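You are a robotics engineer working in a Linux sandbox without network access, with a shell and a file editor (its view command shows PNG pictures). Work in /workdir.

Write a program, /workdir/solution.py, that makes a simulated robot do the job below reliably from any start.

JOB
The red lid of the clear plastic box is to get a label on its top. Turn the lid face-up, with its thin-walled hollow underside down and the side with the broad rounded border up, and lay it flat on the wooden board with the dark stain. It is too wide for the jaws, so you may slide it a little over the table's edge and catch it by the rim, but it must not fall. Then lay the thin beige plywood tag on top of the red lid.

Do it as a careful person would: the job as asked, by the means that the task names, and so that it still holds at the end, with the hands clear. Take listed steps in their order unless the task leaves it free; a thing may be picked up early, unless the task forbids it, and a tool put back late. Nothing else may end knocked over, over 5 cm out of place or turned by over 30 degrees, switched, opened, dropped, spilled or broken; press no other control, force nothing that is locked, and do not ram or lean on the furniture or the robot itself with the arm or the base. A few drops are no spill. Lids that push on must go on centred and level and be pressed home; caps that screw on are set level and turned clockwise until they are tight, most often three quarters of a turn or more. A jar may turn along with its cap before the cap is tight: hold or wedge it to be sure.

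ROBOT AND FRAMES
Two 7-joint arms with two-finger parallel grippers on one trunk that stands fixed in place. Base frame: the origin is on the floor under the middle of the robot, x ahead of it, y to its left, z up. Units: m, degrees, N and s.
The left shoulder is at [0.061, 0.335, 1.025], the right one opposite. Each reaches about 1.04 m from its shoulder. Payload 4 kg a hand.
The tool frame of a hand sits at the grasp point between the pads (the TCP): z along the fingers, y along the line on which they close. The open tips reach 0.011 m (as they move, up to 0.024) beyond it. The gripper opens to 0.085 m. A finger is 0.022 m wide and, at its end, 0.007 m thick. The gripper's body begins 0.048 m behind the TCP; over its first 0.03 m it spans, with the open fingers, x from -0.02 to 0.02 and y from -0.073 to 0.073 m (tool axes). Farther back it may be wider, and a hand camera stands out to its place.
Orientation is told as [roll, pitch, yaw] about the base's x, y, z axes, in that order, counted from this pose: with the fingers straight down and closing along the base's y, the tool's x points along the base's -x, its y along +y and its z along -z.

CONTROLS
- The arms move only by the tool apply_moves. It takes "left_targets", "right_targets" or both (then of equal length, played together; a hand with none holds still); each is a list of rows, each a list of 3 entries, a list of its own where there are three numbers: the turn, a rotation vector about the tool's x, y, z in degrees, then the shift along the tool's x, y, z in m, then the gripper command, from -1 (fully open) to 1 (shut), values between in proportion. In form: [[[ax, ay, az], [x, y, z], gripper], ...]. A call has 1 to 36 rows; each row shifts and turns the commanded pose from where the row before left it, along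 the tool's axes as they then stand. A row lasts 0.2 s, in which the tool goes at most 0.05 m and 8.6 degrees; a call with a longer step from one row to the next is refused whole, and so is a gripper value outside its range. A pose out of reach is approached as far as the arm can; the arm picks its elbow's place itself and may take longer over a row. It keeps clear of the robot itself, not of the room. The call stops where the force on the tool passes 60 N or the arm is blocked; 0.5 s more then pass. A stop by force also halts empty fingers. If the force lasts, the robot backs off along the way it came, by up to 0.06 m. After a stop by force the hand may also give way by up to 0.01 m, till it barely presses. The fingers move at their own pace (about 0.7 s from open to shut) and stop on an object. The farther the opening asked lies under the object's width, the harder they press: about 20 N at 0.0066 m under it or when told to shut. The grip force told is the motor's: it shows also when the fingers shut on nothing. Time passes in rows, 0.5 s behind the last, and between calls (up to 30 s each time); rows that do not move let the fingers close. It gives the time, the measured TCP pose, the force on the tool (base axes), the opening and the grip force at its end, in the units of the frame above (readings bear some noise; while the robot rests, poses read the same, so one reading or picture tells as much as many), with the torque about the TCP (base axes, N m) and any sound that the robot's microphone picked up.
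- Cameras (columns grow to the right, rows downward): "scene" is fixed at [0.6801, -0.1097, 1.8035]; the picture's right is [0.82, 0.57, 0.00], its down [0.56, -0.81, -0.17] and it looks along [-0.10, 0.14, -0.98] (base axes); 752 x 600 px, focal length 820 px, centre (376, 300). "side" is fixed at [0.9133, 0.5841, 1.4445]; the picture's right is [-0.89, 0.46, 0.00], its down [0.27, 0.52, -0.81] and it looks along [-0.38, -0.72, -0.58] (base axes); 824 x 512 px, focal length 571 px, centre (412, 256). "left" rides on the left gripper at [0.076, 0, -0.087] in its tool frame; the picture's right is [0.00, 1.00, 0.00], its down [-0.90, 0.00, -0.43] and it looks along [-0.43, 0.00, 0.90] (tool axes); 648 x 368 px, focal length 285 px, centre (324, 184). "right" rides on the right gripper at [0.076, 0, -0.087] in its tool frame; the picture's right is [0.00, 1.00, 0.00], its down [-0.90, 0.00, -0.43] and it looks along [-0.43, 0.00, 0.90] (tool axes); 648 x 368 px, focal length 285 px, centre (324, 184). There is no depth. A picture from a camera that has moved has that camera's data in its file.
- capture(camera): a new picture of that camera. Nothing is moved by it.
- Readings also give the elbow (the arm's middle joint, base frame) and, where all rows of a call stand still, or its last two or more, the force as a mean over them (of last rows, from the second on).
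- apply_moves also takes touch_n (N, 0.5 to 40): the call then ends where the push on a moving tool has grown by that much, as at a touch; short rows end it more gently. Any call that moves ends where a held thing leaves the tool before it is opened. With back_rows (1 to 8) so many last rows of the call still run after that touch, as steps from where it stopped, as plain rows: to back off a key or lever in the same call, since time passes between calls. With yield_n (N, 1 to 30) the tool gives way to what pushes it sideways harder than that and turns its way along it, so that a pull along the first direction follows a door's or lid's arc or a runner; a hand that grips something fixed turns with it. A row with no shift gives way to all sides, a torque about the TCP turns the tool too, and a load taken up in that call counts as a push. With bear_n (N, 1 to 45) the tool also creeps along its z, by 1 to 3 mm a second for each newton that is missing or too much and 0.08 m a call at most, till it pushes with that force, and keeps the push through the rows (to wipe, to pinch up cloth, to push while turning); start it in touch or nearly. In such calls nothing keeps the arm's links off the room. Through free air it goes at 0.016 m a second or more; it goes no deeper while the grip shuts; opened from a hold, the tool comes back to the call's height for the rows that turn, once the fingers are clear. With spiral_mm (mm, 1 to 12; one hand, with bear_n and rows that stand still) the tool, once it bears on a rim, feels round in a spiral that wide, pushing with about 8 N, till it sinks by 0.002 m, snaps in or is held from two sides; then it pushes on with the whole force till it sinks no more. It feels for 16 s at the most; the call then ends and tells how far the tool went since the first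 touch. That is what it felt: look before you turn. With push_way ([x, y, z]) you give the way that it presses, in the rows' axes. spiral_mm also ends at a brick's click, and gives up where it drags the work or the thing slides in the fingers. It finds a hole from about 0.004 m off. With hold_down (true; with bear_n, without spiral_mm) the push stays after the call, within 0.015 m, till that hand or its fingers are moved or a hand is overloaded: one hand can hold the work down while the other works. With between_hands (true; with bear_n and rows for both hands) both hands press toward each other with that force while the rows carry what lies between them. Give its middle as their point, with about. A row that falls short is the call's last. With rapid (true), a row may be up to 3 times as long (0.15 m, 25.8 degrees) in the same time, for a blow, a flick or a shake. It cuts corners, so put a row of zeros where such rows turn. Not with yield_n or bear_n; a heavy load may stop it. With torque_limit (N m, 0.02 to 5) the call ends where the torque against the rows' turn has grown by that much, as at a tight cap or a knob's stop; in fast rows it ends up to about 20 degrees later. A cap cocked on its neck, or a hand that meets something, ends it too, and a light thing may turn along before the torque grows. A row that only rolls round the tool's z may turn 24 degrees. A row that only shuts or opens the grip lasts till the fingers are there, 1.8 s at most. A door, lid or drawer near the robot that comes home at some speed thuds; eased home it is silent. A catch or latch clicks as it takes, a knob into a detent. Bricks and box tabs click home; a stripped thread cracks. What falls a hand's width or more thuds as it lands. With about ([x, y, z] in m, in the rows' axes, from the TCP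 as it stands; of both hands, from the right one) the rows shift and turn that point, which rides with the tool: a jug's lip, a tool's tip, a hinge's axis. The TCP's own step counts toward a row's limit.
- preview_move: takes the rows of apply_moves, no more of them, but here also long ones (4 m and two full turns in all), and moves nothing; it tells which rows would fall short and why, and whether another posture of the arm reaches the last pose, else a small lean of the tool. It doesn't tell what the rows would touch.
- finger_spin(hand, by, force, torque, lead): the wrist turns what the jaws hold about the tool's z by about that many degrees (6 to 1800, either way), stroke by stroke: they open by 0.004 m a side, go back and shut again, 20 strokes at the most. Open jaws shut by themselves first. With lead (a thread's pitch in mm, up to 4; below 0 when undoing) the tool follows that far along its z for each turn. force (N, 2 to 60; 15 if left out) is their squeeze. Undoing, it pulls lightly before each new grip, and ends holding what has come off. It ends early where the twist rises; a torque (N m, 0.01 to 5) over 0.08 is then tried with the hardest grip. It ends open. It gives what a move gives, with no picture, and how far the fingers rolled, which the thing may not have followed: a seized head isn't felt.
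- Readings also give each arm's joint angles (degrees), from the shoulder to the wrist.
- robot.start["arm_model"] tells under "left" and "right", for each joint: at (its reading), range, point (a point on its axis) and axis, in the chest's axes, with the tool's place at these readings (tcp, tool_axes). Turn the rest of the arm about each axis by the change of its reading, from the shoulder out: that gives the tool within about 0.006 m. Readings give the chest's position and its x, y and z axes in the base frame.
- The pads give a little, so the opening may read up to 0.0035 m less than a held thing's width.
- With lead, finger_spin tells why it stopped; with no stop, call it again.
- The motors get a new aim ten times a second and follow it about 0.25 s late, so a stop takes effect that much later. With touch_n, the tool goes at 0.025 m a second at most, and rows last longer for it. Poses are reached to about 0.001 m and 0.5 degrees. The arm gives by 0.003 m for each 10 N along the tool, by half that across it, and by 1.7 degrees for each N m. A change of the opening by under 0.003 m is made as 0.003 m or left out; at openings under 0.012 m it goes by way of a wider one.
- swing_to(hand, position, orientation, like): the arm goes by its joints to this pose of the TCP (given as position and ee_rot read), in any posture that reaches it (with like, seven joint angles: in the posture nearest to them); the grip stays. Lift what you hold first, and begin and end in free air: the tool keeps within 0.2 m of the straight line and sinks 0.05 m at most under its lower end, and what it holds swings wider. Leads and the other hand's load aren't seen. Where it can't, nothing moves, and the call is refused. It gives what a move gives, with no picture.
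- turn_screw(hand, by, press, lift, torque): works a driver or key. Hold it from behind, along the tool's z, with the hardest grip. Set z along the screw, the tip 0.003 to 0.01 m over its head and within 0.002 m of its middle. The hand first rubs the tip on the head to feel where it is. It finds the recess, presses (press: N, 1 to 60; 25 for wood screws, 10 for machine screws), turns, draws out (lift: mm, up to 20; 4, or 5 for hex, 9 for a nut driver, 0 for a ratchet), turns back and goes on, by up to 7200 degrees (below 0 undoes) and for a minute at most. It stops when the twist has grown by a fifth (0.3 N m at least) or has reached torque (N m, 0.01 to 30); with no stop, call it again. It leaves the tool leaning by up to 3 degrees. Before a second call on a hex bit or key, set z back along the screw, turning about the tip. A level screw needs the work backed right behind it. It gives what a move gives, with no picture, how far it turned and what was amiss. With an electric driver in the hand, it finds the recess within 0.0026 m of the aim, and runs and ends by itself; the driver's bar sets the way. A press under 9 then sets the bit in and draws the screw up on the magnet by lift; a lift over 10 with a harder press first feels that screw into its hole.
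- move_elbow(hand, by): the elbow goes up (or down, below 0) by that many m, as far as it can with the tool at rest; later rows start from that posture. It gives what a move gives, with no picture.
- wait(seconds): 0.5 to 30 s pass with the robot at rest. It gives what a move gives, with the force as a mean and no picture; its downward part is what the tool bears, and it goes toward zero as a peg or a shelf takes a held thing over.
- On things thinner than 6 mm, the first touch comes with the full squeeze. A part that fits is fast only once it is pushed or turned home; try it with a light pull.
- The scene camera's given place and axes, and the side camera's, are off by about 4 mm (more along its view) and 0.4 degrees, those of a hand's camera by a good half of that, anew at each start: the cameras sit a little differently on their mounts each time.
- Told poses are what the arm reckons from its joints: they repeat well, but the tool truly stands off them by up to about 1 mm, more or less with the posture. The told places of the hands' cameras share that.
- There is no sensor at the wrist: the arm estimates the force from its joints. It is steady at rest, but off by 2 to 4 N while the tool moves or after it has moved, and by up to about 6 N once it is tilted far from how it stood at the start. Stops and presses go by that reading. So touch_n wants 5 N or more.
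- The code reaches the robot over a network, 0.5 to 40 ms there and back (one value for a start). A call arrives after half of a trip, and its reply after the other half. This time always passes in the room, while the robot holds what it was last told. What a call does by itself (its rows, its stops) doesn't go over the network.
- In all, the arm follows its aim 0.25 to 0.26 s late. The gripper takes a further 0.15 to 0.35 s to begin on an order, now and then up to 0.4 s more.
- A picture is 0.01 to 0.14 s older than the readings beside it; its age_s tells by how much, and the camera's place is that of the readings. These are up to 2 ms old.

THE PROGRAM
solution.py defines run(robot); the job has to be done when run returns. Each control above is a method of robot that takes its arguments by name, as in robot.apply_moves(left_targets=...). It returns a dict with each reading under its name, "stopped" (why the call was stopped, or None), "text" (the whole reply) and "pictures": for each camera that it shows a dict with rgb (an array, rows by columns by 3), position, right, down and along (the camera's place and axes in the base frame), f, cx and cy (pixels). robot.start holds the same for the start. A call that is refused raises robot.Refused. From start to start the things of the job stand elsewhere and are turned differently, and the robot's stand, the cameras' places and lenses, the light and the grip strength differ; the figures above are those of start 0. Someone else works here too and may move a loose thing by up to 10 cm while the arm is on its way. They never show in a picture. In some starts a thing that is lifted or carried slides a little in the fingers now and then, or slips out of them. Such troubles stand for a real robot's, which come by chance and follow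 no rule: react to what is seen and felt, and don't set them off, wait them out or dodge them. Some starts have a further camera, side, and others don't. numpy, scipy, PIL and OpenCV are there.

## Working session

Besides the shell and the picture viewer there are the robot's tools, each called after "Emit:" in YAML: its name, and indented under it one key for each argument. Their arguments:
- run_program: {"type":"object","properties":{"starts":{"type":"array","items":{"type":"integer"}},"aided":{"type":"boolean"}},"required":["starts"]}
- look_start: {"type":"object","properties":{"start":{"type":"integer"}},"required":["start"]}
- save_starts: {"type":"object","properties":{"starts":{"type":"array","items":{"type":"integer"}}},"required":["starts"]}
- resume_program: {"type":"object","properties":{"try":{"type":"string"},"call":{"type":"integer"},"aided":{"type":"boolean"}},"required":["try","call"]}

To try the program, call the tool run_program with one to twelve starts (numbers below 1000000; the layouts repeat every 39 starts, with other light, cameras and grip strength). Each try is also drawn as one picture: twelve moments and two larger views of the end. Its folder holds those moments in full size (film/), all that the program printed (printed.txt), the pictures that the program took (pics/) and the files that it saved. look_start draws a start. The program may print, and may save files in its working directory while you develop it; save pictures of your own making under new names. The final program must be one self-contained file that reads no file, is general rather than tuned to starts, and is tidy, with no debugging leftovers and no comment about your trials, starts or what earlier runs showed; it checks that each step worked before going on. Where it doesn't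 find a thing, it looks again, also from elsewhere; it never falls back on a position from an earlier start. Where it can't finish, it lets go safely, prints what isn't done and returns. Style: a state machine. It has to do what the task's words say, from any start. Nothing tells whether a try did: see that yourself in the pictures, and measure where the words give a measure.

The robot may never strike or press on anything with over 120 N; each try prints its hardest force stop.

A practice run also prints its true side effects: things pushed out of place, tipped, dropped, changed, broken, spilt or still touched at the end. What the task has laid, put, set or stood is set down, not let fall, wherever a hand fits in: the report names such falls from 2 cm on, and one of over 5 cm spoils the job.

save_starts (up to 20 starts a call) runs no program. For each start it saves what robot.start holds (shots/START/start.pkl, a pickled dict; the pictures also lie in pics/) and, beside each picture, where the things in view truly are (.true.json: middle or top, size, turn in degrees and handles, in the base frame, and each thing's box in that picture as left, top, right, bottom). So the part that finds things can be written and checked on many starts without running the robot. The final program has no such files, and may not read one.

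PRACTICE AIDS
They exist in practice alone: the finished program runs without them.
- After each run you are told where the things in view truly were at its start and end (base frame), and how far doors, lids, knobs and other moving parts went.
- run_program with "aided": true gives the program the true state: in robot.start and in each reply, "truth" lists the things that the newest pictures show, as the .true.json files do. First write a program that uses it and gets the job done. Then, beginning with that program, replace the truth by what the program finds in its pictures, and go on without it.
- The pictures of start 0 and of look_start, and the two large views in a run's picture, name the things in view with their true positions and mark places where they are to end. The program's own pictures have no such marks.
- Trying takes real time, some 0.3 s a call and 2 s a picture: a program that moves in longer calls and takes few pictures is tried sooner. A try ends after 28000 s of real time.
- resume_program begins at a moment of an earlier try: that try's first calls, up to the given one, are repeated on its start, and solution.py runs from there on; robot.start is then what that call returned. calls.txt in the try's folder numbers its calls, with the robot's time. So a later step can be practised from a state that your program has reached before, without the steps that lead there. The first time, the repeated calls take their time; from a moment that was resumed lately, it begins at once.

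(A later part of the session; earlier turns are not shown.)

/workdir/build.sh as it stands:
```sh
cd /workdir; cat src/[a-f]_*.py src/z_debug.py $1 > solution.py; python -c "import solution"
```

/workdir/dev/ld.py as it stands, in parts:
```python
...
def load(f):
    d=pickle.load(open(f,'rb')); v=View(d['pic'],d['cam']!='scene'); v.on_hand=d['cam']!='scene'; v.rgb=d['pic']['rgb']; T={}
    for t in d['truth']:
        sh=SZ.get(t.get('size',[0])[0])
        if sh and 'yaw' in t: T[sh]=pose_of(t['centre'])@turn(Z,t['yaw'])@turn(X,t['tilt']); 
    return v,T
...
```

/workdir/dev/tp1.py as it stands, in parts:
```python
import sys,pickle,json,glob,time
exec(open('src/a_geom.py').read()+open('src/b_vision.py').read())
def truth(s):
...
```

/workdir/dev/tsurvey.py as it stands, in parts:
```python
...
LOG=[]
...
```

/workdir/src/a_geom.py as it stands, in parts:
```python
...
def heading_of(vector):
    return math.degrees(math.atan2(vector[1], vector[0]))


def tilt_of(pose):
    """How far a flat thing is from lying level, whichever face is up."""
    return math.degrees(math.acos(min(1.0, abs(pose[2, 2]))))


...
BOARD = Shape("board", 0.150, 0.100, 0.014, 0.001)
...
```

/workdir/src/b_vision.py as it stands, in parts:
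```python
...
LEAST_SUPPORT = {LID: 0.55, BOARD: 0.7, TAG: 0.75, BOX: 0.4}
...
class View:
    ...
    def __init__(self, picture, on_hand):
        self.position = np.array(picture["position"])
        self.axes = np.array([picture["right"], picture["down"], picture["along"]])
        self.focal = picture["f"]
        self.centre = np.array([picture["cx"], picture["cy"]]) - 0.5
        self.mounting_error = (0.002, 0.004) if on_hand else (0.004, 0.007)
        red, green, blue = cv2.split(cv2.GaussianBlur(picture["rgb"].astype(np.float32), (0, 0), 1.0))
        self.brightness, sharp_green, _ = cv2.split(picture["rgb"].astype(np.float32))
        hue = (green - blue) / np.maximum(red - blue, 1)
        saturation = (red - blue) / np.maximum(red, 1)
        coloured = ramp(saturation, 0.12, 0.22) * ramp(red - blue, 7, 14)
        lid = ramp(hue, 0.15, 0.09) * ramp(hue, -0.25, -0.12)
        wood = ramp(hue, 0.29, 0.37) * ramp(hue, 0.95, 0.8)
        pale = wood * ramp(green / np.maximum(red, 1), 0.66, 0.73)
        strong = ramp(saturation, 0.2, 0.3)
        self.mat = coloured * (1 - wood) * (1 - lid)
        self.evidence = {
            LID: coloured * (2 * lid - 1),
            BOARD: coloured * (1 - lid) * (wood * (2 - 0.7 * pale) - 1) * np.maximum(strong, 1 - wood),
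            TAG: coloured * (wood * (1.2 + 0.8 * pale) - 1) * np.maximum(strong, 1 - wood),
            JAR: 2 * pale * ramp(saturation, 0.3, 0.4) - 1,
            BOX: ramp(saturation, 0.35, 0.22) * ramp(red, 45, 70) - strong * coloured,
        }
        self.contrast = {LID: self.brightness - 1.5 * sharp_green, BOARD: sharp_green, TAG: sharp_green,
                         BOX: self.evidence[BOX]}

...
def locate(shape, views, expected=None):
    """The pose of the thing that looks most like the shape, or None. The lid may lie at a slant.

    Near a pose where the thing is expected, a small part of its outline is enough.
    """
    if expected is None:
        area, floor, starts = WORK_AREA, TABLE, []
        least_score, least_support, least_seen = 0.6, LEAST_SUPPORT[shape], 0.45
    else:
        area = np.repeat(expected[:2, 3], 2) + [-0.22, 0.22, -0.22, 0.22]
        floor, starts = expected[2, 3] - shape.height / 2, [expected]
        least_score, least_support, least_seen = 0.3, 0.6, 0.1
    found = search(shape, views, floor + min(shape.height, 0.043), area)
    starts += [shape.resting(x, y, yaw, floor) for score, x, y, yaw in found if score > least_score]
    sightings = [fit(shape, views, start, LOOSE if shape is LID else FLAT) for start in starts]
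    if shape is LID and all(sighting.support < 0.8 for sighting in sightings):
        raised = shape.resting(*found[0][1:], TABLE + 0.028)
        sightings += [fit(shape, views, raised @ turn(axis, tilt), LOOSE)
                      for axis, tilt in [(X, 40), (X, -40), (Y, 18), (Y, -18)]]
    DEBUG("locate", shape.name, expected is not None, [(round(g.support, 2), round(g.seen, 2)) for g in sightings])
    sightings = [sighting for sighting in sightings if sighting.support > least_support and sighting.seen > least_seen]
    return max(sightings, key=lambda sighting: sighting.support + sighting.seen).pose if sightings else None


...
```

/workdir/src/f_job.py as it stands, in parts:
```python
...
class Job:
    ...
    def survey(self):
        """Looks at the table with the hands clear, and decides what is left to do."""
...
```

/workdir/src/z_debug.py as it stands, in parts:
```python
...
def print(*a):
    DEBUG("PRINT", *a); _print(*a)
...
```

View /workdir/v/a.jpg

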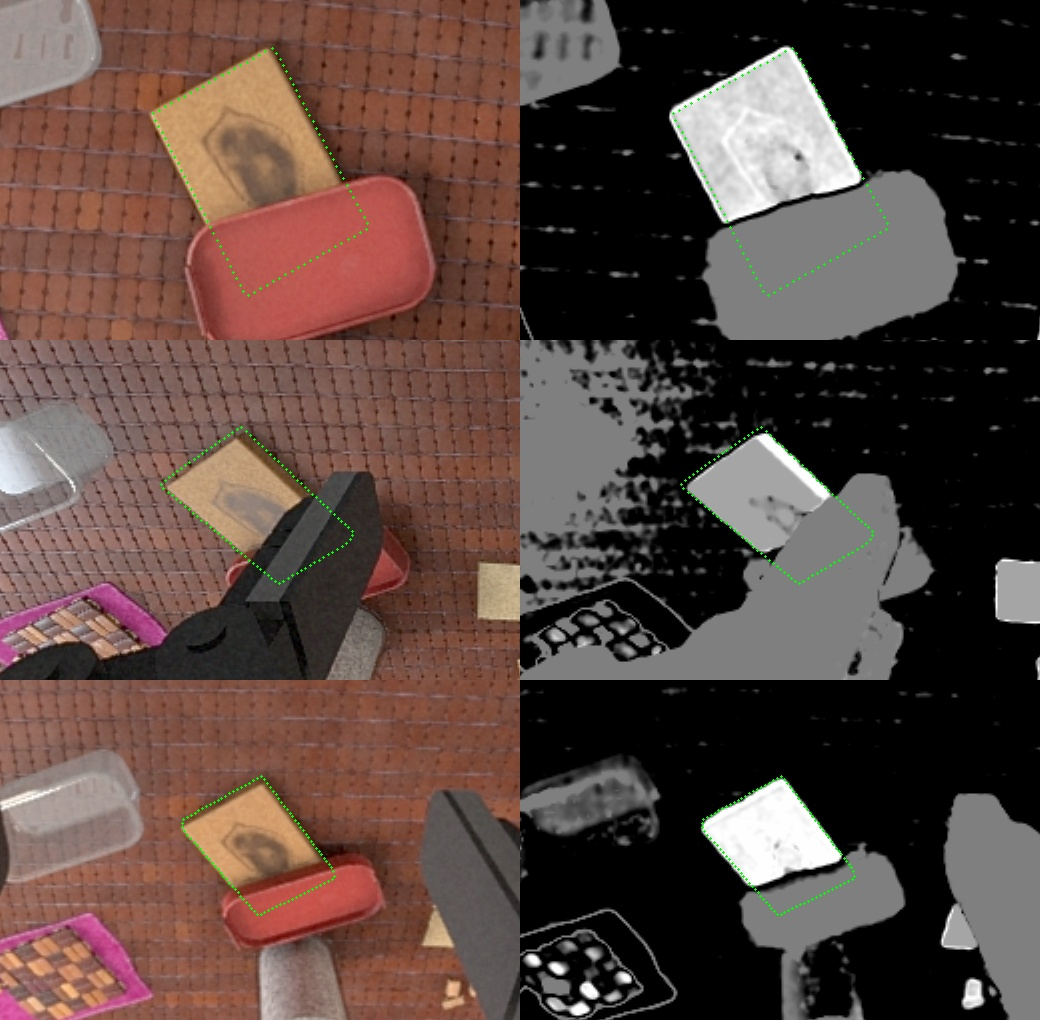

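```bash
cd /workdir; python - <<'EOF'
def sub(f, a, b, n=1):
    s=open(f).read(); assert s.count(a)>=1, (f,a); open(f,'w').write(s.replace(a,b,n))
v='src/b_vision.py'
sub(v,'''        self.mat = coloured''','''        off_lid = 1 - cv2.dilate(cv2.erode(coloured * lid, np.ones((5, 5))), np.ones((11, 11)))
        self.mat = coloured''')
sub(v,'''            BOARD: coloured * (1 - lid) * (wood * (2 - 0.7 * pale) - 1) * np.maximum(strong, 1 - wood),
''','''            BOARD: coloured * (1 - lid) * (wood * (1 - 0.7 * pale) * strong - (1 - wood) * off_lid),
''')
EOF
python dev/tsurvey.py | cut -c1-75; cat > dev/t10.py <<'EOF'
exec(open('/workdir/dev/tsurvey.py').read().split("if __name__")[0])
class R2:
    def __init__(s,run,caps): 
        s.start=pickle.load(open('/workdir/shots/2/start.pkl','rb')); s.p={}
        for c in caps:
            d=pickle.load(open(f'/workdir/runs/{run}/cap%03d.pkl'%c,'rb')); s.p[d['cam']]=d['pic']
    def capture(s,camera): return {'pictures':s.p}
j=Job(R2('014_start2',[9,10,11])); j.face_up=True
print(j.survey())
for l in LOG: print('   ',l if l[0] in('locate','lid offset') else l[:2])
for k,p in j.places.items(): print(k.name,p[:3,3],heading_of(p[:3,0]),tilt_of(p))
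EOF
python dev/t10.py
```

```text
 0 PINCH_LID | lid e 6 z -1 y  0 t 8.8/9 | board e 7 z  0 y -0 | box (0.62 
 1 PINCH_LID | lid e 5 z  1 y -1 t 0.0/0 | board e 4 z  0 y -0 | box NONE |
 2 PINCH_LID | lid e 6 z  0 y -1 t 0.0/0 | board e 5 z  0 y  0 | box (0.59 
 3 PINCH_LID | lid e 2 z -1 y  0 t 0.0/1 | board e 4 z  0 y  1 | box (0.59 
 4 PINCH_LID | lid e 2 z  0 y -1 t 0.0/0 | board e 2 z  0 y -0 | box NONE |
 5 PINCH_LID | lid e 4 z  0 y -0 t 0.0/0 | board e 4 z  0 y -0 | box (0.65 
 6 PINCH_LID | lid e 5 z  0 y  0 t 0.0/0 | board e 7 z  0 y  0 | box (0.67 
 7 PINCH_LID | lid e 5 z  0 y -0 t 0.0/0 | board e 3 z  0 y  0 | box NONE |
 8 PINCH_LID | lid e 5 z -1 y -0 t 0.0/1 | board e 3 z -0 y -0 | box (0.63 
 9 PINCH_LID | lid e 2 z  0 y  0 t 0.0/0 | board e 5 z  0 y -0 | box e 7 z 
10 PINCH_LID | lid e 6 z -2 y -0 t 0.0/1 | board e 7 z  0 y  0 | box (0.58 
11 PINCH_LID | lid e 4 z  0 y  0 t 0.0/0 | board e 5 z -0 y  0 | box (0.60 
12 PINCH_LID | lid e 4 z -2 y  0 t 0.0/1 | board e 7 z -0 y  0 | box e10 z 
13 PINCH_LID | lid e 9 z  0 y -1 t 0.0/0 | board e 7 z  0 y  0 | box (0.48 
14 PINCH_LID | lid e 5 z -1 y -0 t45.1/45 | board e 4 z  0 y -0 | box (0.71
15 PINCH_LID | lid e 5 z -2 y  0 t 0.0/1 | board e 4 z  0 y  0 | box (0.72 
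16 PINCH_LID | lid e 1 z  0 y -0 t 0.0/0 | board e 0 z  0 y  0 | box (0.61 
17 PINCH_LID | lid e 2 z  0 y -1 t 0.0/0 | board e 3 z  0 y  0 | box (0.55 
18 PINCH_LID | lid e 5 z  1 y -1 t 0.0/0 | board e 6 z  0 y  0 | box (0.57 
19 PINCH_LID | lid e 3 z  0 y -0 t 0.0/0 | board e 3 z  0 y  0 | box e13 z 
20 PINCH_LID | lid e 3 z  0 y -0 t 0.0/0 | board e 2 z  0 y -0 | box e 8 z 
21 PINCH_LID | lid e 4 z  1 y -0 t 0.0/0 | board e 4 z  0 y -0 | box (0.67 
22 PINCH_LID | lid e 8 z -2 y  0 t 0.0/2 | board e 4 z  0 y -0 | box (0.60 
23 PINCH_LID | lid e 4 z  0 y  0 t 0.0/0 | board e 2 z  0 y  1 | box (0.55 
24 PINCH_LID | lid e 2 z  0 y  0 t 0.0/0 | board e 2 z  0 y -0 | box e 7 z 
25 PINCH_LID | lid e 4 z -2 y  2 t 8.8/9 | board e 6 z  0 y -0 | box (0.63 
26 PINCH_LID | lid e 4 z  0 y -0 t 0.0/0 | board e 4 z -0 y -0 | box e 5 z 
27 PINCH_LID | lid e 3 z -1 y -0 t 0.0/1 | board e 1 z  0 y  0 | box (0.73 
28 PINCH_LID | lid e 2 z -0 y -1 t 8.1/9 | board e 8 z  0 y -0 | box (0.70 
29 PINCH_LID | lid e 3 z  1 y -0 t 0.0/0 | board e 1 z  0 y -0 | box NONE |
30 PINCH_LID | lid e 4 z  1 y -1 t 0.0/0 | board e 5 z  0 y -0 | box e10 z 
31 PINCH_LID | lid e 4 z  0 y -0 t 0.0/0 | board e 2 z  0 y  0 | box (0.65 
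32 PINCH_LID | lid e 3 z -1 y -1 t 8.7/9 | board e 6 z  0 y  0 | box (0.71 
33 PINCH_LID | lid e 2 z  0 y  0 t 0.0/0 | board e 1 z  0 y  0 | box NONE |
34 PINCH_LID | lid e 2 z -2 y -0 t 0.0/1 | board e 1 z -0 y  0 | box (0.67 
35 PINCH_LID | lid e 2 z  0 y -1 t 0.0/0 | board e 2 z  0 y -0 | box (0.57 
36 PINCH_LID | lid e 3 z  1 y  1 t 0.0/0 | board e 4 z  0 y  0 | box (0.56 
37 PINCH_LID | lid e 7 z -1 y  0 t 0.0/2 | board e 1 z  0 y -0 | box (0.64 
38 PINCH_LID | lid e 2 z  0 y  0 t 0.0/0 | board e 5 z  0 y  0 | box e 8 z 
State.PICK_TAG
    ('jar', 1.778225302696228)
    ('locate', 'box', False, [(np.float64(0.79), np.float64(0.98)), (np.float64(0.55), np.float64(0.55)), (np.float64(0.27), np.float64(0.21))])
    ('free', array([[-0.608, -0.794,  0.001,  0.587],
       [ 0.794, -0.608,  0.001, -0.167],
       [ 0.   ,  0.002,  1.   ,  0.791],
       [ 0.   ,  0.   ,  0.   ,  1.   ]]))
    ('spot', 'box')
    ('locate', 'board', False, [(np.float64(0.41), np.float64(0.4)), (np.float64(0.41), np.float64(0.33)), (np.float64(0.22), np.float64(0.19))])
    ('locate', 'lid', False, [(np.float64(0.98), np.float64(0.99)), (np.float64(0.86), np.float64(1.0)), (np.float64(0.96), np.float64(0.99))])
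    ('free', array([[-0.337, -0.936,  0.098,  0.51 ],
       [ 0.941, -0.338,  0.007,  0.162],
       [ 0.026,  0.094,  0.995,  0.785],
       [ 0.   ,  0.   ,  0.   ,  1.   ]]))
    ('spot', 'lid')
    ('locate', 'board', True, [(np.float64(0.86), np.float64(0.28)), (np.float64(0.17), np.float64(0.18)), (np.float64(0.23), np.float64(0.14)), (np.float64(0.0), 0)])
    ('free', array([[-0.701, -0.714,  0.001,  0.511],
       [ 0.714, -0.701,  0.   ,  0.165],
       [ 0.   ,  0.   ,  1.   ,  0.767],
       [ 0.   ,  0.   ,  0.   ,  1.   ]]))
    ('spot', 'board')
    ('locate', 'lid', True, [(np.float64(0.98), np.float64(0.99)), (np.float64(0.98), np.float64(0.99)), (np.float64(0.95), np.float64(0.97)), (np.float64(0.83), np.float64(0.99))])
    ('free', array([[-0.337, -0.937,  0.094,  0.51 ],
       [ 0.941, -0.338,  0.007,  0.162],
       [ 0.025,  0.091,  0.996,  0.785],
       [ 0.   ,  0.   ,  0.   ,  1.   ]]))
    ('spot', 'lid')
    ('lid offset', array([-0.001, -0.002]))
    ('locate', 'tag', True, [(np.float64(0.0), 0), (np.float64(0.56), np.float64(0.16)), (np.float64(0.62), np.float64(0.19)), (np.float64(0.64), np.float64(0.19))])
    ('free', array([[ 0.004, -1.   ,  0.   ,  0.351],
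       [ 1.   ,  0.004,  0.   ,  0.29 ],
       [-0.   ,  0.   ,  1.   ,  0.789],
       [ 0.   ,  0.   ,  0.   ,  1.   ]]))
    ('spot', 'tag')
    ('locate', 'tag', False, [(np.float64(1.0), np.float64(1.0)), (np.float64(0.82), np.float64(0.81)), (np.float64(0.08), np.float64(0.04))])
    ('free', array([[-0.757, -0.653,  0.001,  0.773],
       [ 0.653, -0.757, -0.   ,  0.095],
       [ 0.001,  0.001,  1.   ,  0.762],
       [ 0.   ,  0.   ,  0.   ,  1.   ]]))
    ('spot', 'tag')
jar [ 0.865 -0.095  0.85 ] 0.0 0.0
box [ 0.586 -0.167  0.79 ] 127.47995088188748 8.103207011311657e-05
lid [0.51  0.163 0.783] 109.69827298132341 8.103207011311657e-05
board [0.51  0.165 0.767] 134.6827021167215 8.103207011311657e-05
tag [0.772 0.095 0.761] 139.1901073704978 8.103207011311657e-05
```

```bash
cd /workdir; python - <<'EOF'
def sub(f, a, b, n=1):
    s=open(f).read(); assert s.count(a)>=1, (f,a); open(f,'w').write(s.replace(a,b,n))
v='src/b_vision.py'
sub(v,"        least_score, least_support, least_seen = 0.6, LEAST_SUPPORT[shape], 0.45\n","        least_score, least_seen = 0.6, 0.45\n")
sub(v,"        least_score, least_support, least_seen = 0.3, 0.6, 0.1\n","        least_score, least_seen = 0.3, 0.1 if shape is BOARD else 0.3\n")
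sub(v,'''    sightings = [sighting for sighting in sightings if sighting.support > least_support and sighting.seen > least_seen]
''','''    sightings = [sighting for sighting in sightings
                 if sighting.support > LEAST_SUPPORT[shape] and sighting.seen > least_seen]
''')
EOF
sh build.sh
```

```text
(no output)
```

Emit:
run_program:
  starts: [1,0,6]
  aided: true

```text
start 1: the program ran to its end; ended at 176 s after 95 calls; force stops 0; side effects: none; picture: runs/015_start1/film.png
truly, at the start (base frame, m): lid middle [0.703, -0.1, 0.768], turned -92.0 degrees; brown wooden board middle [0.488, 0.265, 0.767], turned 33.0 degrees; plywood tag middle [0.643, 0.009, 0.761], turned -49.0 degrees; lid middle [0.81, -0.1, 0.927], turned -90.0 degrees
truly, at the end (base frame, m): lid middle [0.489, 0.262, 0.782], turned -105.0 degrees; brown wooden board middle [0.488, 0.265, 0.767], turned 33.0 degrees; plywood tag middle [0.492, 0.26, 0.788], turned 75.0 degrees; lidded box middle [0.532, -0.598, 0.79], turned -20.0 degrees; lid middle [0.811, -0.1, 0.927], turned -90.0 degrees; cut length of line middle [0.713, 0.213, 0.76]
truly, parts that move: block pair turns from 0 (shut) to 16 (open) degrees: 0.1 at the start, 0.1 to 0.1 on the way, 0.1 at the end; block pair turns from 0 (shut) to 16 (open) degrees: 0.1 at the start, 0.1 to 0.1 on the way, 0.1 at the end; block pair turns from 0 (shut) to 16 (open) degrees: 0.1 at the start, 0.1 to 0.1 on the way, 0.1 at the end; block pair turns from 0 (shut) to 16 (open) degrees: 0 at the start, 0 to 0 on the way, 0 at the end; block pair turns from 0 (shut) to 16 (open) degrees: 0.1 at the start, 0.1 to 0.1 on the way, 0.1 at the end; block pair turns from 0 (shut) to 16 (open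) degrees: 0 at the start, 0 to 0 on the way, 0 at the end; block pair turns from 0 (shut) to 16 (open) degrees: 0 at the start, 0 to 0 on the way, 0 at the end; block pair turns from 0 (shut) to 16 (open) degrees: 0.1 at the start, 0.1 to 0.1 on the way, 0.1 at the end
PINCH_LID: the lid is not in the left hand
Done: the lid lies face-up on the board and the tag lies on the lid.

start 0: the program ran to its end; ended at 116 s after 63 calls; force stops 0; side effects: none; picture: runs/015_start0/film.png
truly, at the start (base frame, m): lid middle [0.754, -0.069, 0.776], turned -93.0 degrees; brown wooden board middle [0.632, -0.044, 0.767], turned 40.0 degrees; plywood tag middle [0.764, 0.102, 0.761], turned 103.0 degrees
truly, at the end (base frame, m): lid middle [0.633, -0.043, 0.782], turned -116.0 degrees; brown wooden board middle [0.632, -0.044, 0.767], turned 40.0 degrees; plywood tag middle [0.636, -0.043, 0.788], turned 64.0 degrees; lidded box middle [0.61, -0.334, 0.79], turned 65.0 degrees
truly, parts that move: right table drawer slides from 0 (shut) to 300 (open) mm: 0 at the start, 0 to 0 on the way, 0 at the end; block pair turns from 0 (shut) to 16 (open) degrees: 0.1 at the start, 0.1 to 0.1 on the way, 0.1 at the end; block pair turns from 0 (shut) to 16 (open) degrees: 0.1 at the start, 0.1 to 0.1 on the way, 0.1 at the end; block pair turns from 0 (shut) to 16 (open) degrees: 0 at the start, 0 to 0 on the way, 0 at the end; block pair turns from 0 (shut) to 16 (open) degrees: 0.1 at the start, 0.1 to 0.1 on the way, 0.1 at the end; block pair turns from 0 (shut) to 16 (open) degrees: 0 at the start, 0 to 0 on the way, 0 at the end; block pair turns from 0 (shut) to 16 (open) degrees: -1.5 at the start, -1.5 to -1.5 on the way, -1.5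 at the end; block pair turns from 0 (shut) to 16 (open) degrees: 0.1 at the start, 0.1 to 0.1 on the way, 0.1 at the end
Done: the lid lies face-up on the board and the tag lies on the lid.

start 6: the program ran to its end; ended at 296 s after 166 calls; force stops 0; side effects: none; picture: runs/015_start6/film.png
truly, at the start (base frame, m): lid middle [0.803, -0.099, 0.768], turned -92.0 degrees; brown wooden board middle [0.64, -0.114, 0.767], turned -25.0 degrees; plywood tag middle [0.938, 0.019, 0.761], turned 68.0 degrees
truly, at the end (base frame, m): lid middle [0.64, -0.117, 0.782], turned -49.0 degrees; brown wooden board middle [0.64, -0.114, 0.767], turned -25.0 degrees; plywood tag middle [0.64, -0.117, 0.788], turned 119.0 degrees; lidded box middle [0.663, -0.48, 0.79], turned 108.0 degrees
truly, parts that move: left table drawer slides from 0 (shut) to 300 (open) mm: 0 at the start, 0 to 0 on the way, 0 at the end; block pair turns from 0 (shut) to 16 (open) degrees: 0 at the start, 0 to 0 on the way, 0 at the end; block pair turns from 0 (shut) to 16 (open) degrees: 0 at the start, 0 to 0 on the way, 0 at the end; block pair turns from 0 (shut) to 16 (open) degrees: -0 at the start, -0 to -0 on the way, -0 at the end; block pair turns from 0 (shut) to 16 (open) degrees: 0 at the start, 0 to 0 on the way, 0 at the end; block pair turns from 0 (shut) to 16 (open) degrees: 0.1 at the start, 0.1 to 0.1 on the way, 0.1 at the end; block pair turns from 0 (shut) to 16 (open) degrees: 0.1 at the start, 0.1 to 0.1 on the way, 0.1 at the end; block pair turns from 0 (shut) to 16 (open) degrees: 0.1 at the start, 0.1 to 0.1 on the way, 0.1 at the end
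DRAG_TAG: nothing was felt where expected
DRAG_TAG: nothing was felt where expected
DRAG_TAG: nothing was felt where expected
PICK_TAG: nothing was felt where expected
PICK_TAG: nothing was felt where expected
PICK_TAG: nothing was felt where expected
Done: the lid lies face-up on the board and the tag lies on the lid.
```

```bash
cd /workdir; cut -c1-230 runs/015_start1/log.txt | grep -v -e "free" -e "jar" -e "box" | head -130
```

```text
  0.0 STATE SURVEY
  0.0   view 0 scene ((lid,(0.703,-0.1,0.768),-92,180),(brown,(0.488,0.265,0.767),33,0),(plywo,(0.643,0.009,0.761),-49,0))
  0.0   view 1 left ((lid,(0.703,-0.1,0.768),-92,180),(brown,(0.488,0.265,0.767),33,0),(plywo,(0.643,0.009,0.761),-49,0))
  0.0   view 2 right ((lid,(0.703,-0.1,0.768),-92,180),(brown,(0.488,0.265,0.767),33,0),(plywo,(0.643,0.009,0.761),-49,0))
  0.0 locate board False ((1,1),(0.31,0.31),(0.65,0.29))
  0.0 spot board [0.4903 0.2685 0.7670 yaw 32.9 tilt 0.0]
  0.0 locate lid False ((0.93,0.97),(0.34,0.33),(0.24,0.31))
  0.0 spot lid [0.7069 -0.0976 0.7685 yaw 87.0 tilt 0.0]
  0.0 STATE PINCH_LID
  0.0 costs left 0.7432 0.6211
  0.0 costs right 0.5137 0.5989
 12.5 swing right [1.0, 1.0, 2.0, -1.0, 0.0, -1.0, 0.0]
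 13.8 route left 0.6  [0.7165 -0.0154 0.7916 yaw 177.0 tilt 170.0]
 18.3 swing left [1.0, 1.0, 3.0, -1.0, -1.0, -1.0, 1.0]
 20.2   view 3 left ((lid,(0.703,-0.1,0.768),-92,180),(brown,(0.488,0.265,0.767),33,0),(plywo,(0.643,0.009,0.761),-49,0))
 20.2   view 4 scene ((lid,(0.703,-0.1,0.768),-92,180),(brown,(0.488,0.265,0.767),33,0),(plywo,(0.643,0.009,0.761),-49,0))
 20.2 locate lid True ((0.64,0.59),(0.64,0.59),(0.2,0.18),(0.34,0.37),(0.68,0.55),(0.54,0.53),(0.36,0.42),(0.55,0.54))
 20.2 spot lid [0.7092 -0.1003 0.7685 yaw 87.2 tilt 0.0]
 26.7 stop left stopped in row 24 (left hand): the force on the tool changed by as much as was asked; the commanded pose now lies on the row's line, as far along as the tool got
 26.7 touch short -0.0004
 28.8 take lid 0.0076 36.5
 28.8 PRINT PINCH_LID: the lid is not in the left hand
 28.8 STATE RECOVER
 33.2 STATE SURVEY
 43.6   view 5 scene ()
 43.6   view 6 left ()
 43.6   view 7 right ()
 43.6 locate board False ((1,1),(0.47,0.41),(0.67,0.55))
 43.6 spot board [0.4893 0.2636 0.7670 yaw 32.8 tilt 0.0]
 43.6 locate lid False ((0.72,0.85),(0.69,0.83),(0.21,0.32),(0.69,0.81),(0.63,0.83),(0.7,0.83),(0.66,0.85))
 43.6 spot lid [0.7156 -0.1061 0.7685 yaw 95.4 tilt 0.0]
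 51.4 swing right [1.0, 1.0, 1.0, -1.0, -1.0, 0.0, 1.0]
 52.8   view 8 right ()
 56.3 locate lid True ((0.84,0.84),(0.84,0.84),(0.28,0.26),(0.39,0.39))
 56.3 spot lid [0.7131 -0.1048 0.7685 yaw 95.8 tilt 0.0]
 56.3 rim contrast 0.2584
 56.3 STATE PINCH_LID
 56.3 costs left 0.7179 0.3853
 56.3 costs right 0.4767 0.7005
 67.6 swing left [1.0, 1.0, 2.0, -1.0, 0.0, -1.0, 0.0]
 68.9 route right 0.39  [0.7268 -0.1865 0.7916 yaw -174.2 tilt 170.0]
 76.1   view 9 right ()
 76.1   view 10 scene ()
 76.1 locate lid True ((0.72,0.84),(0.74,0.84),(0.21,0.23),(0.35,0.37),(0.51,0.77),(0.54,0.8),(0.67,0.8),(0.59,0.84))
 76.1 spot lid [0.7118 -0.1029 0.7685 yaw 96.4 tilt 0.0]
 82.5 stop right stopped in row 23 (right hand): the force on the tool changed by as much as was asked; the commanded pose now lies on the row's line, as far along as the tool got
 82.5 touch short -0.0007
 84.8 take lid 0.0036 32.8
 88.6 STATE HAND_OVER
 88.6   view 11 right ((lid,(0.602,0.021,0.907),-72,179),(brown,(0.488,0.265,0.767),33,0),(plywo,(0.643,0.009,0.761),-49,0))
 88.6   view 12 scene ((lid,(0.602,0.021,0.907),-72,179),(brown,(0.488,0.265,0.767),33,0),(plywo,(0.643,0.009,0.761),-49,0))
 88.6 hold [0.6022 0.0201 0.9088 yaw 108.9 tilt 178.1] 0.7829 0.92 (0.001916,2.115)
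 92.7 take lid 0.0168 36.9
 96.2 STATE TURN_LID
107.9 STATE SET_LID_DOWN
107.9   view 13 right ((lid,(0.599,0.021,0.909),-70,0),(brown,(0.488,0.265,0.767),33,0),(plywo,(0.643,0.009,0.761),-49,0))
107.9   view 14 scene ((lid,(0.599,0.021,0.909),-70,0),(brown,(0.488,0.265,0.767),33,0),(plywo,(0.643,0.009,0.761),-49,0))
107.9 hold [0.6028 0.0190 0.9096 yaw 110.9 tilt 9.6] 0.9784 0.9867 (0.003221,9.887)
107.9 locate board True ((0.97,0.58),(0.97,0.58),(0.63,0.39),(0.58,0.32))
107.9 spot board [0.4893 0.2631 0.7670 yaw 32.8 tilt 0.0]
107.9 route left 0.37 direct [0.5009 0.3520 0.8373 yaw -11.9 tilt 108.0]
110.8   view 15 right ((lid,(0.486,0.265,0.858),-99,21),(brown,(0.488,0.265,0.767),33,0),(plywo,(0.643,0.009,0.761),-49,0))
110.8   view 16 scene ((lid,(0.486,0.265,0.858),-99,21),(brown,(0.488,0.265,0.767),33,0),(plywo,(0.643,0.009,0.761),-49,0))
110.8 hold [0.4883 0.2642 0.8579 yaw 82.1 tilt 19.3] 0.9797 0.9868 (0.002524,7.577)
110.8 locate board True ((1,0.44),(1,0.44),(0.68,0.34),(0.23,0.16))
110.8 spot board [0.4892 0.2630 0.7670 yaw 32.7 tilt 0.0]
110.8 route left 0.37 direct [0.5120 0.3471 0.8381 yaw -16.7 tilt 108.3]
112.2   view 17 right ((lid,(0.486,0.263,0.859),-106,19),(brown,(0.488,0.265,0.767),33,0),(plywo,(0.643,0.009,0.761),-49,0))
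112.2   view 18 scene ((lid,(0.486,0.263,0.859),-106,19),(brown,(0.488,0.265,0.767),33,0),(plywo,(0.643,0.009,0.761),-49,0))
112.2 hold [0.4877 0.2615 0.8588 yaw 74.9 tilt 17.7] 0.9797 1 (0.0005915,3.925)
112.2 locate board True ((1,0.43),(1,0.43),(0.65,0.35),(0.2,0.14))
112.2 spot board [0.4893 0.2630 0.7670 yaw 32.7 tilt 0.0]
125.2 STATE SURVEY
135.3 swing left [8.0, 0.0, 9.0, -2.0, 0.0, -2.0, 1.0]
136.3   view 19 scene ((lid,(0.488,0.262,0.782),-105,0),(brown,(0.488,0.265,0.767),33,0),(plywo,(0.643,0.009,0.761),-49,0))
136.3   view 20 left ((lid,(0.488,0.262,0.782),-105,0),(brown,(0.488,0.265,0.767),33,0),(plywo,(0.643,0.009,0.761),-49,0))
136.3   view 21 right ((lid,(0.488,0.262,0.782),-105,0),(brown,(0.488,0.265,0.767),33,0),(plywo,(0.643,0.009,0.761),-49,0))
136.3 locate board False ((0.44,0.4),(0.68,0.55),(0.19,0.2))
136.3 locate lid False ((0.99,1),(0.95,1),(0.68,0.77))
136.3 spot lid [0.4883 0.2644 0.7685 yaw 74.9 tilt 0.0]
136.3 locate board True ((1,0.41),(1,0.41),(0.33,0.21),(0,0))
136.3 spot board [0.4894 0.2642 0.7670 yaw 32.5 tilt 0.0]
136.3 locate lid True ((0.99,1),(0.99,1),(0.79,1),(0.95,1))
136.3 spot lid [0.4891 0.2612 0.7825 yaw 75.0 tilt 0.0]
136.3 lid offset [-0.0004, -0.003]
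136.3 locate tag True ((0,0),(0.57,0.08),(0.73,0.08),(0.53,0.08))
136.3 locate tag False ((1,1),(0.63,0.36),(0.23,0.25))
136.3 spot tag [0.6443 0.0077 0.7615 yaw 130.9 tilt 0.0]
136.3 STATE PICK_TAG
136.3 costs (0.95,0.92)
136.3 route right 0.92  [0.6473 0.0043 0.7799 yaw -49.1 tilt 160.0]
145.4   view 22 right ((lid,(0.488,0.262,0.782),-105,0),(brown,(0.488,0.265,0.767),33,0),(plywo,(0.643,0.009,0.761),-49,0))
145.4   view 23 scene ((lid,(0.488,0.262,0.782),-105,0),(brown,(0.488,0.265,0.767),33,0),(plywo,(0.643,0.009,0.761),-49,0))
145.4 locate tag True ((0.95,1),(0.95,1),(0.35,0.47),(0.63,0.51))
145.4 spot tag [0.6432 0.0082 0.7615 yaw 131.0 tilt 0.0]
150.0 stop right stopped in row 6 (right hand): the force on the tool changed by as much as was asked; the commanded pose now lies on the row's line, as far along as the tool got
150.0 touch short 0.0001
152.8 take tag 0.05 21.8
154.7 STATE LAY_TAG
154.7 route right 0.26 direct [0.4899 0.2643 0.8106 yaw 75.0 tilt 160.0]
159.7   view 24 left ((lid,(0.488,0.262,0.782),-105,0),(brown,(0.488,0.265,0.767),33,0),(plywo,(0.49,0.259,0.848),75,0))
159.7   view 25 right ((lid,(0.488,0.262,0.782),-105,0),(brown,(0.488,0.265,0.767),33,0),(plywo,(0.49,0.259,0.848),75,0))
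159.7   view 26 scene ((lid,(0.488,0.262,0.782),-105,0),(brown,(0.488,0.265,0.767),33,0),(plywo,(0.49,0.259,0.848),75,0))
159.7 locate lid True ((0.85,0.61),(0.85,0.61),(0.42,0.37),(0.2,0.23))
159.7 spot lid [0.4897 0.2627 0.7825 yaw 75.3 tilt 0.0]
164.8 stop right stopped in row 9 (right hand): the force on the tool changed by as much as was asked; the commanded pose now lies on the row's line, as far along as the tool got
164.8 touch short -0.0001
169.6 STATE SURVEY
175.3 swing right [5.0, 5.0, 3.0, -2.0, 5.0, -3.0, -3.0]
176.2   view 27 scene ((lid,(0.489,0.262,0.782),-105,0),(brown,(0.488,0.265,0.767),33,0),(plywo,(0.492,0.26,0.788),75,0))
176.2   view 28 left ((lid,(0.489,0.262,0.782),-105,0),(brown,(0.488,0.265,0.767),33,0),(plywo,(0.492,0.26,0.788),75,0))
176.2   view 29 right ((lid,(0.489,0.262,0.782),-105,0),(brown,(0.488,0.265,0.767),33,0),(plywo,(0.492,0.26,0.788),75,0))
176.2 locate board False ((0.44,0.41),(0.68,0.55),(1,0.4))
176.2 locate lid False ((0.98,1),(0.95,0.99),(0.68,0.77))
176.2 spot lid [0.4896 0.2643 0.7685 yaw 74.9 tilt 0.0]
176.2 locate board True ((1,0.4),(1,0.4),(0.35,0.22),(0.42,0.21))
176.2 spot board [0.4896 0.2641 0.7670 yaw 32.5 tilt 0.0]
176.2 locate lid True ((0.98,1),(0.98,1),(0.74,0.94),(0.79,0.99))
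176.2 spot lid [0.4903 0.2608 0.7825 yaw 75.0 tilt 0.0]
176.2 lid offset [0.0007, -0.0033]
176.2 locate tag True ((1,1),(1,1),(1,1),(1,1))
176.2 spot tag [0.4924 0.2597 0.7888 yaw 75.3 tilt 0.0]
176.2 PRINT Done: the lid lies face-up on the board and the tag lies on the lid.
```

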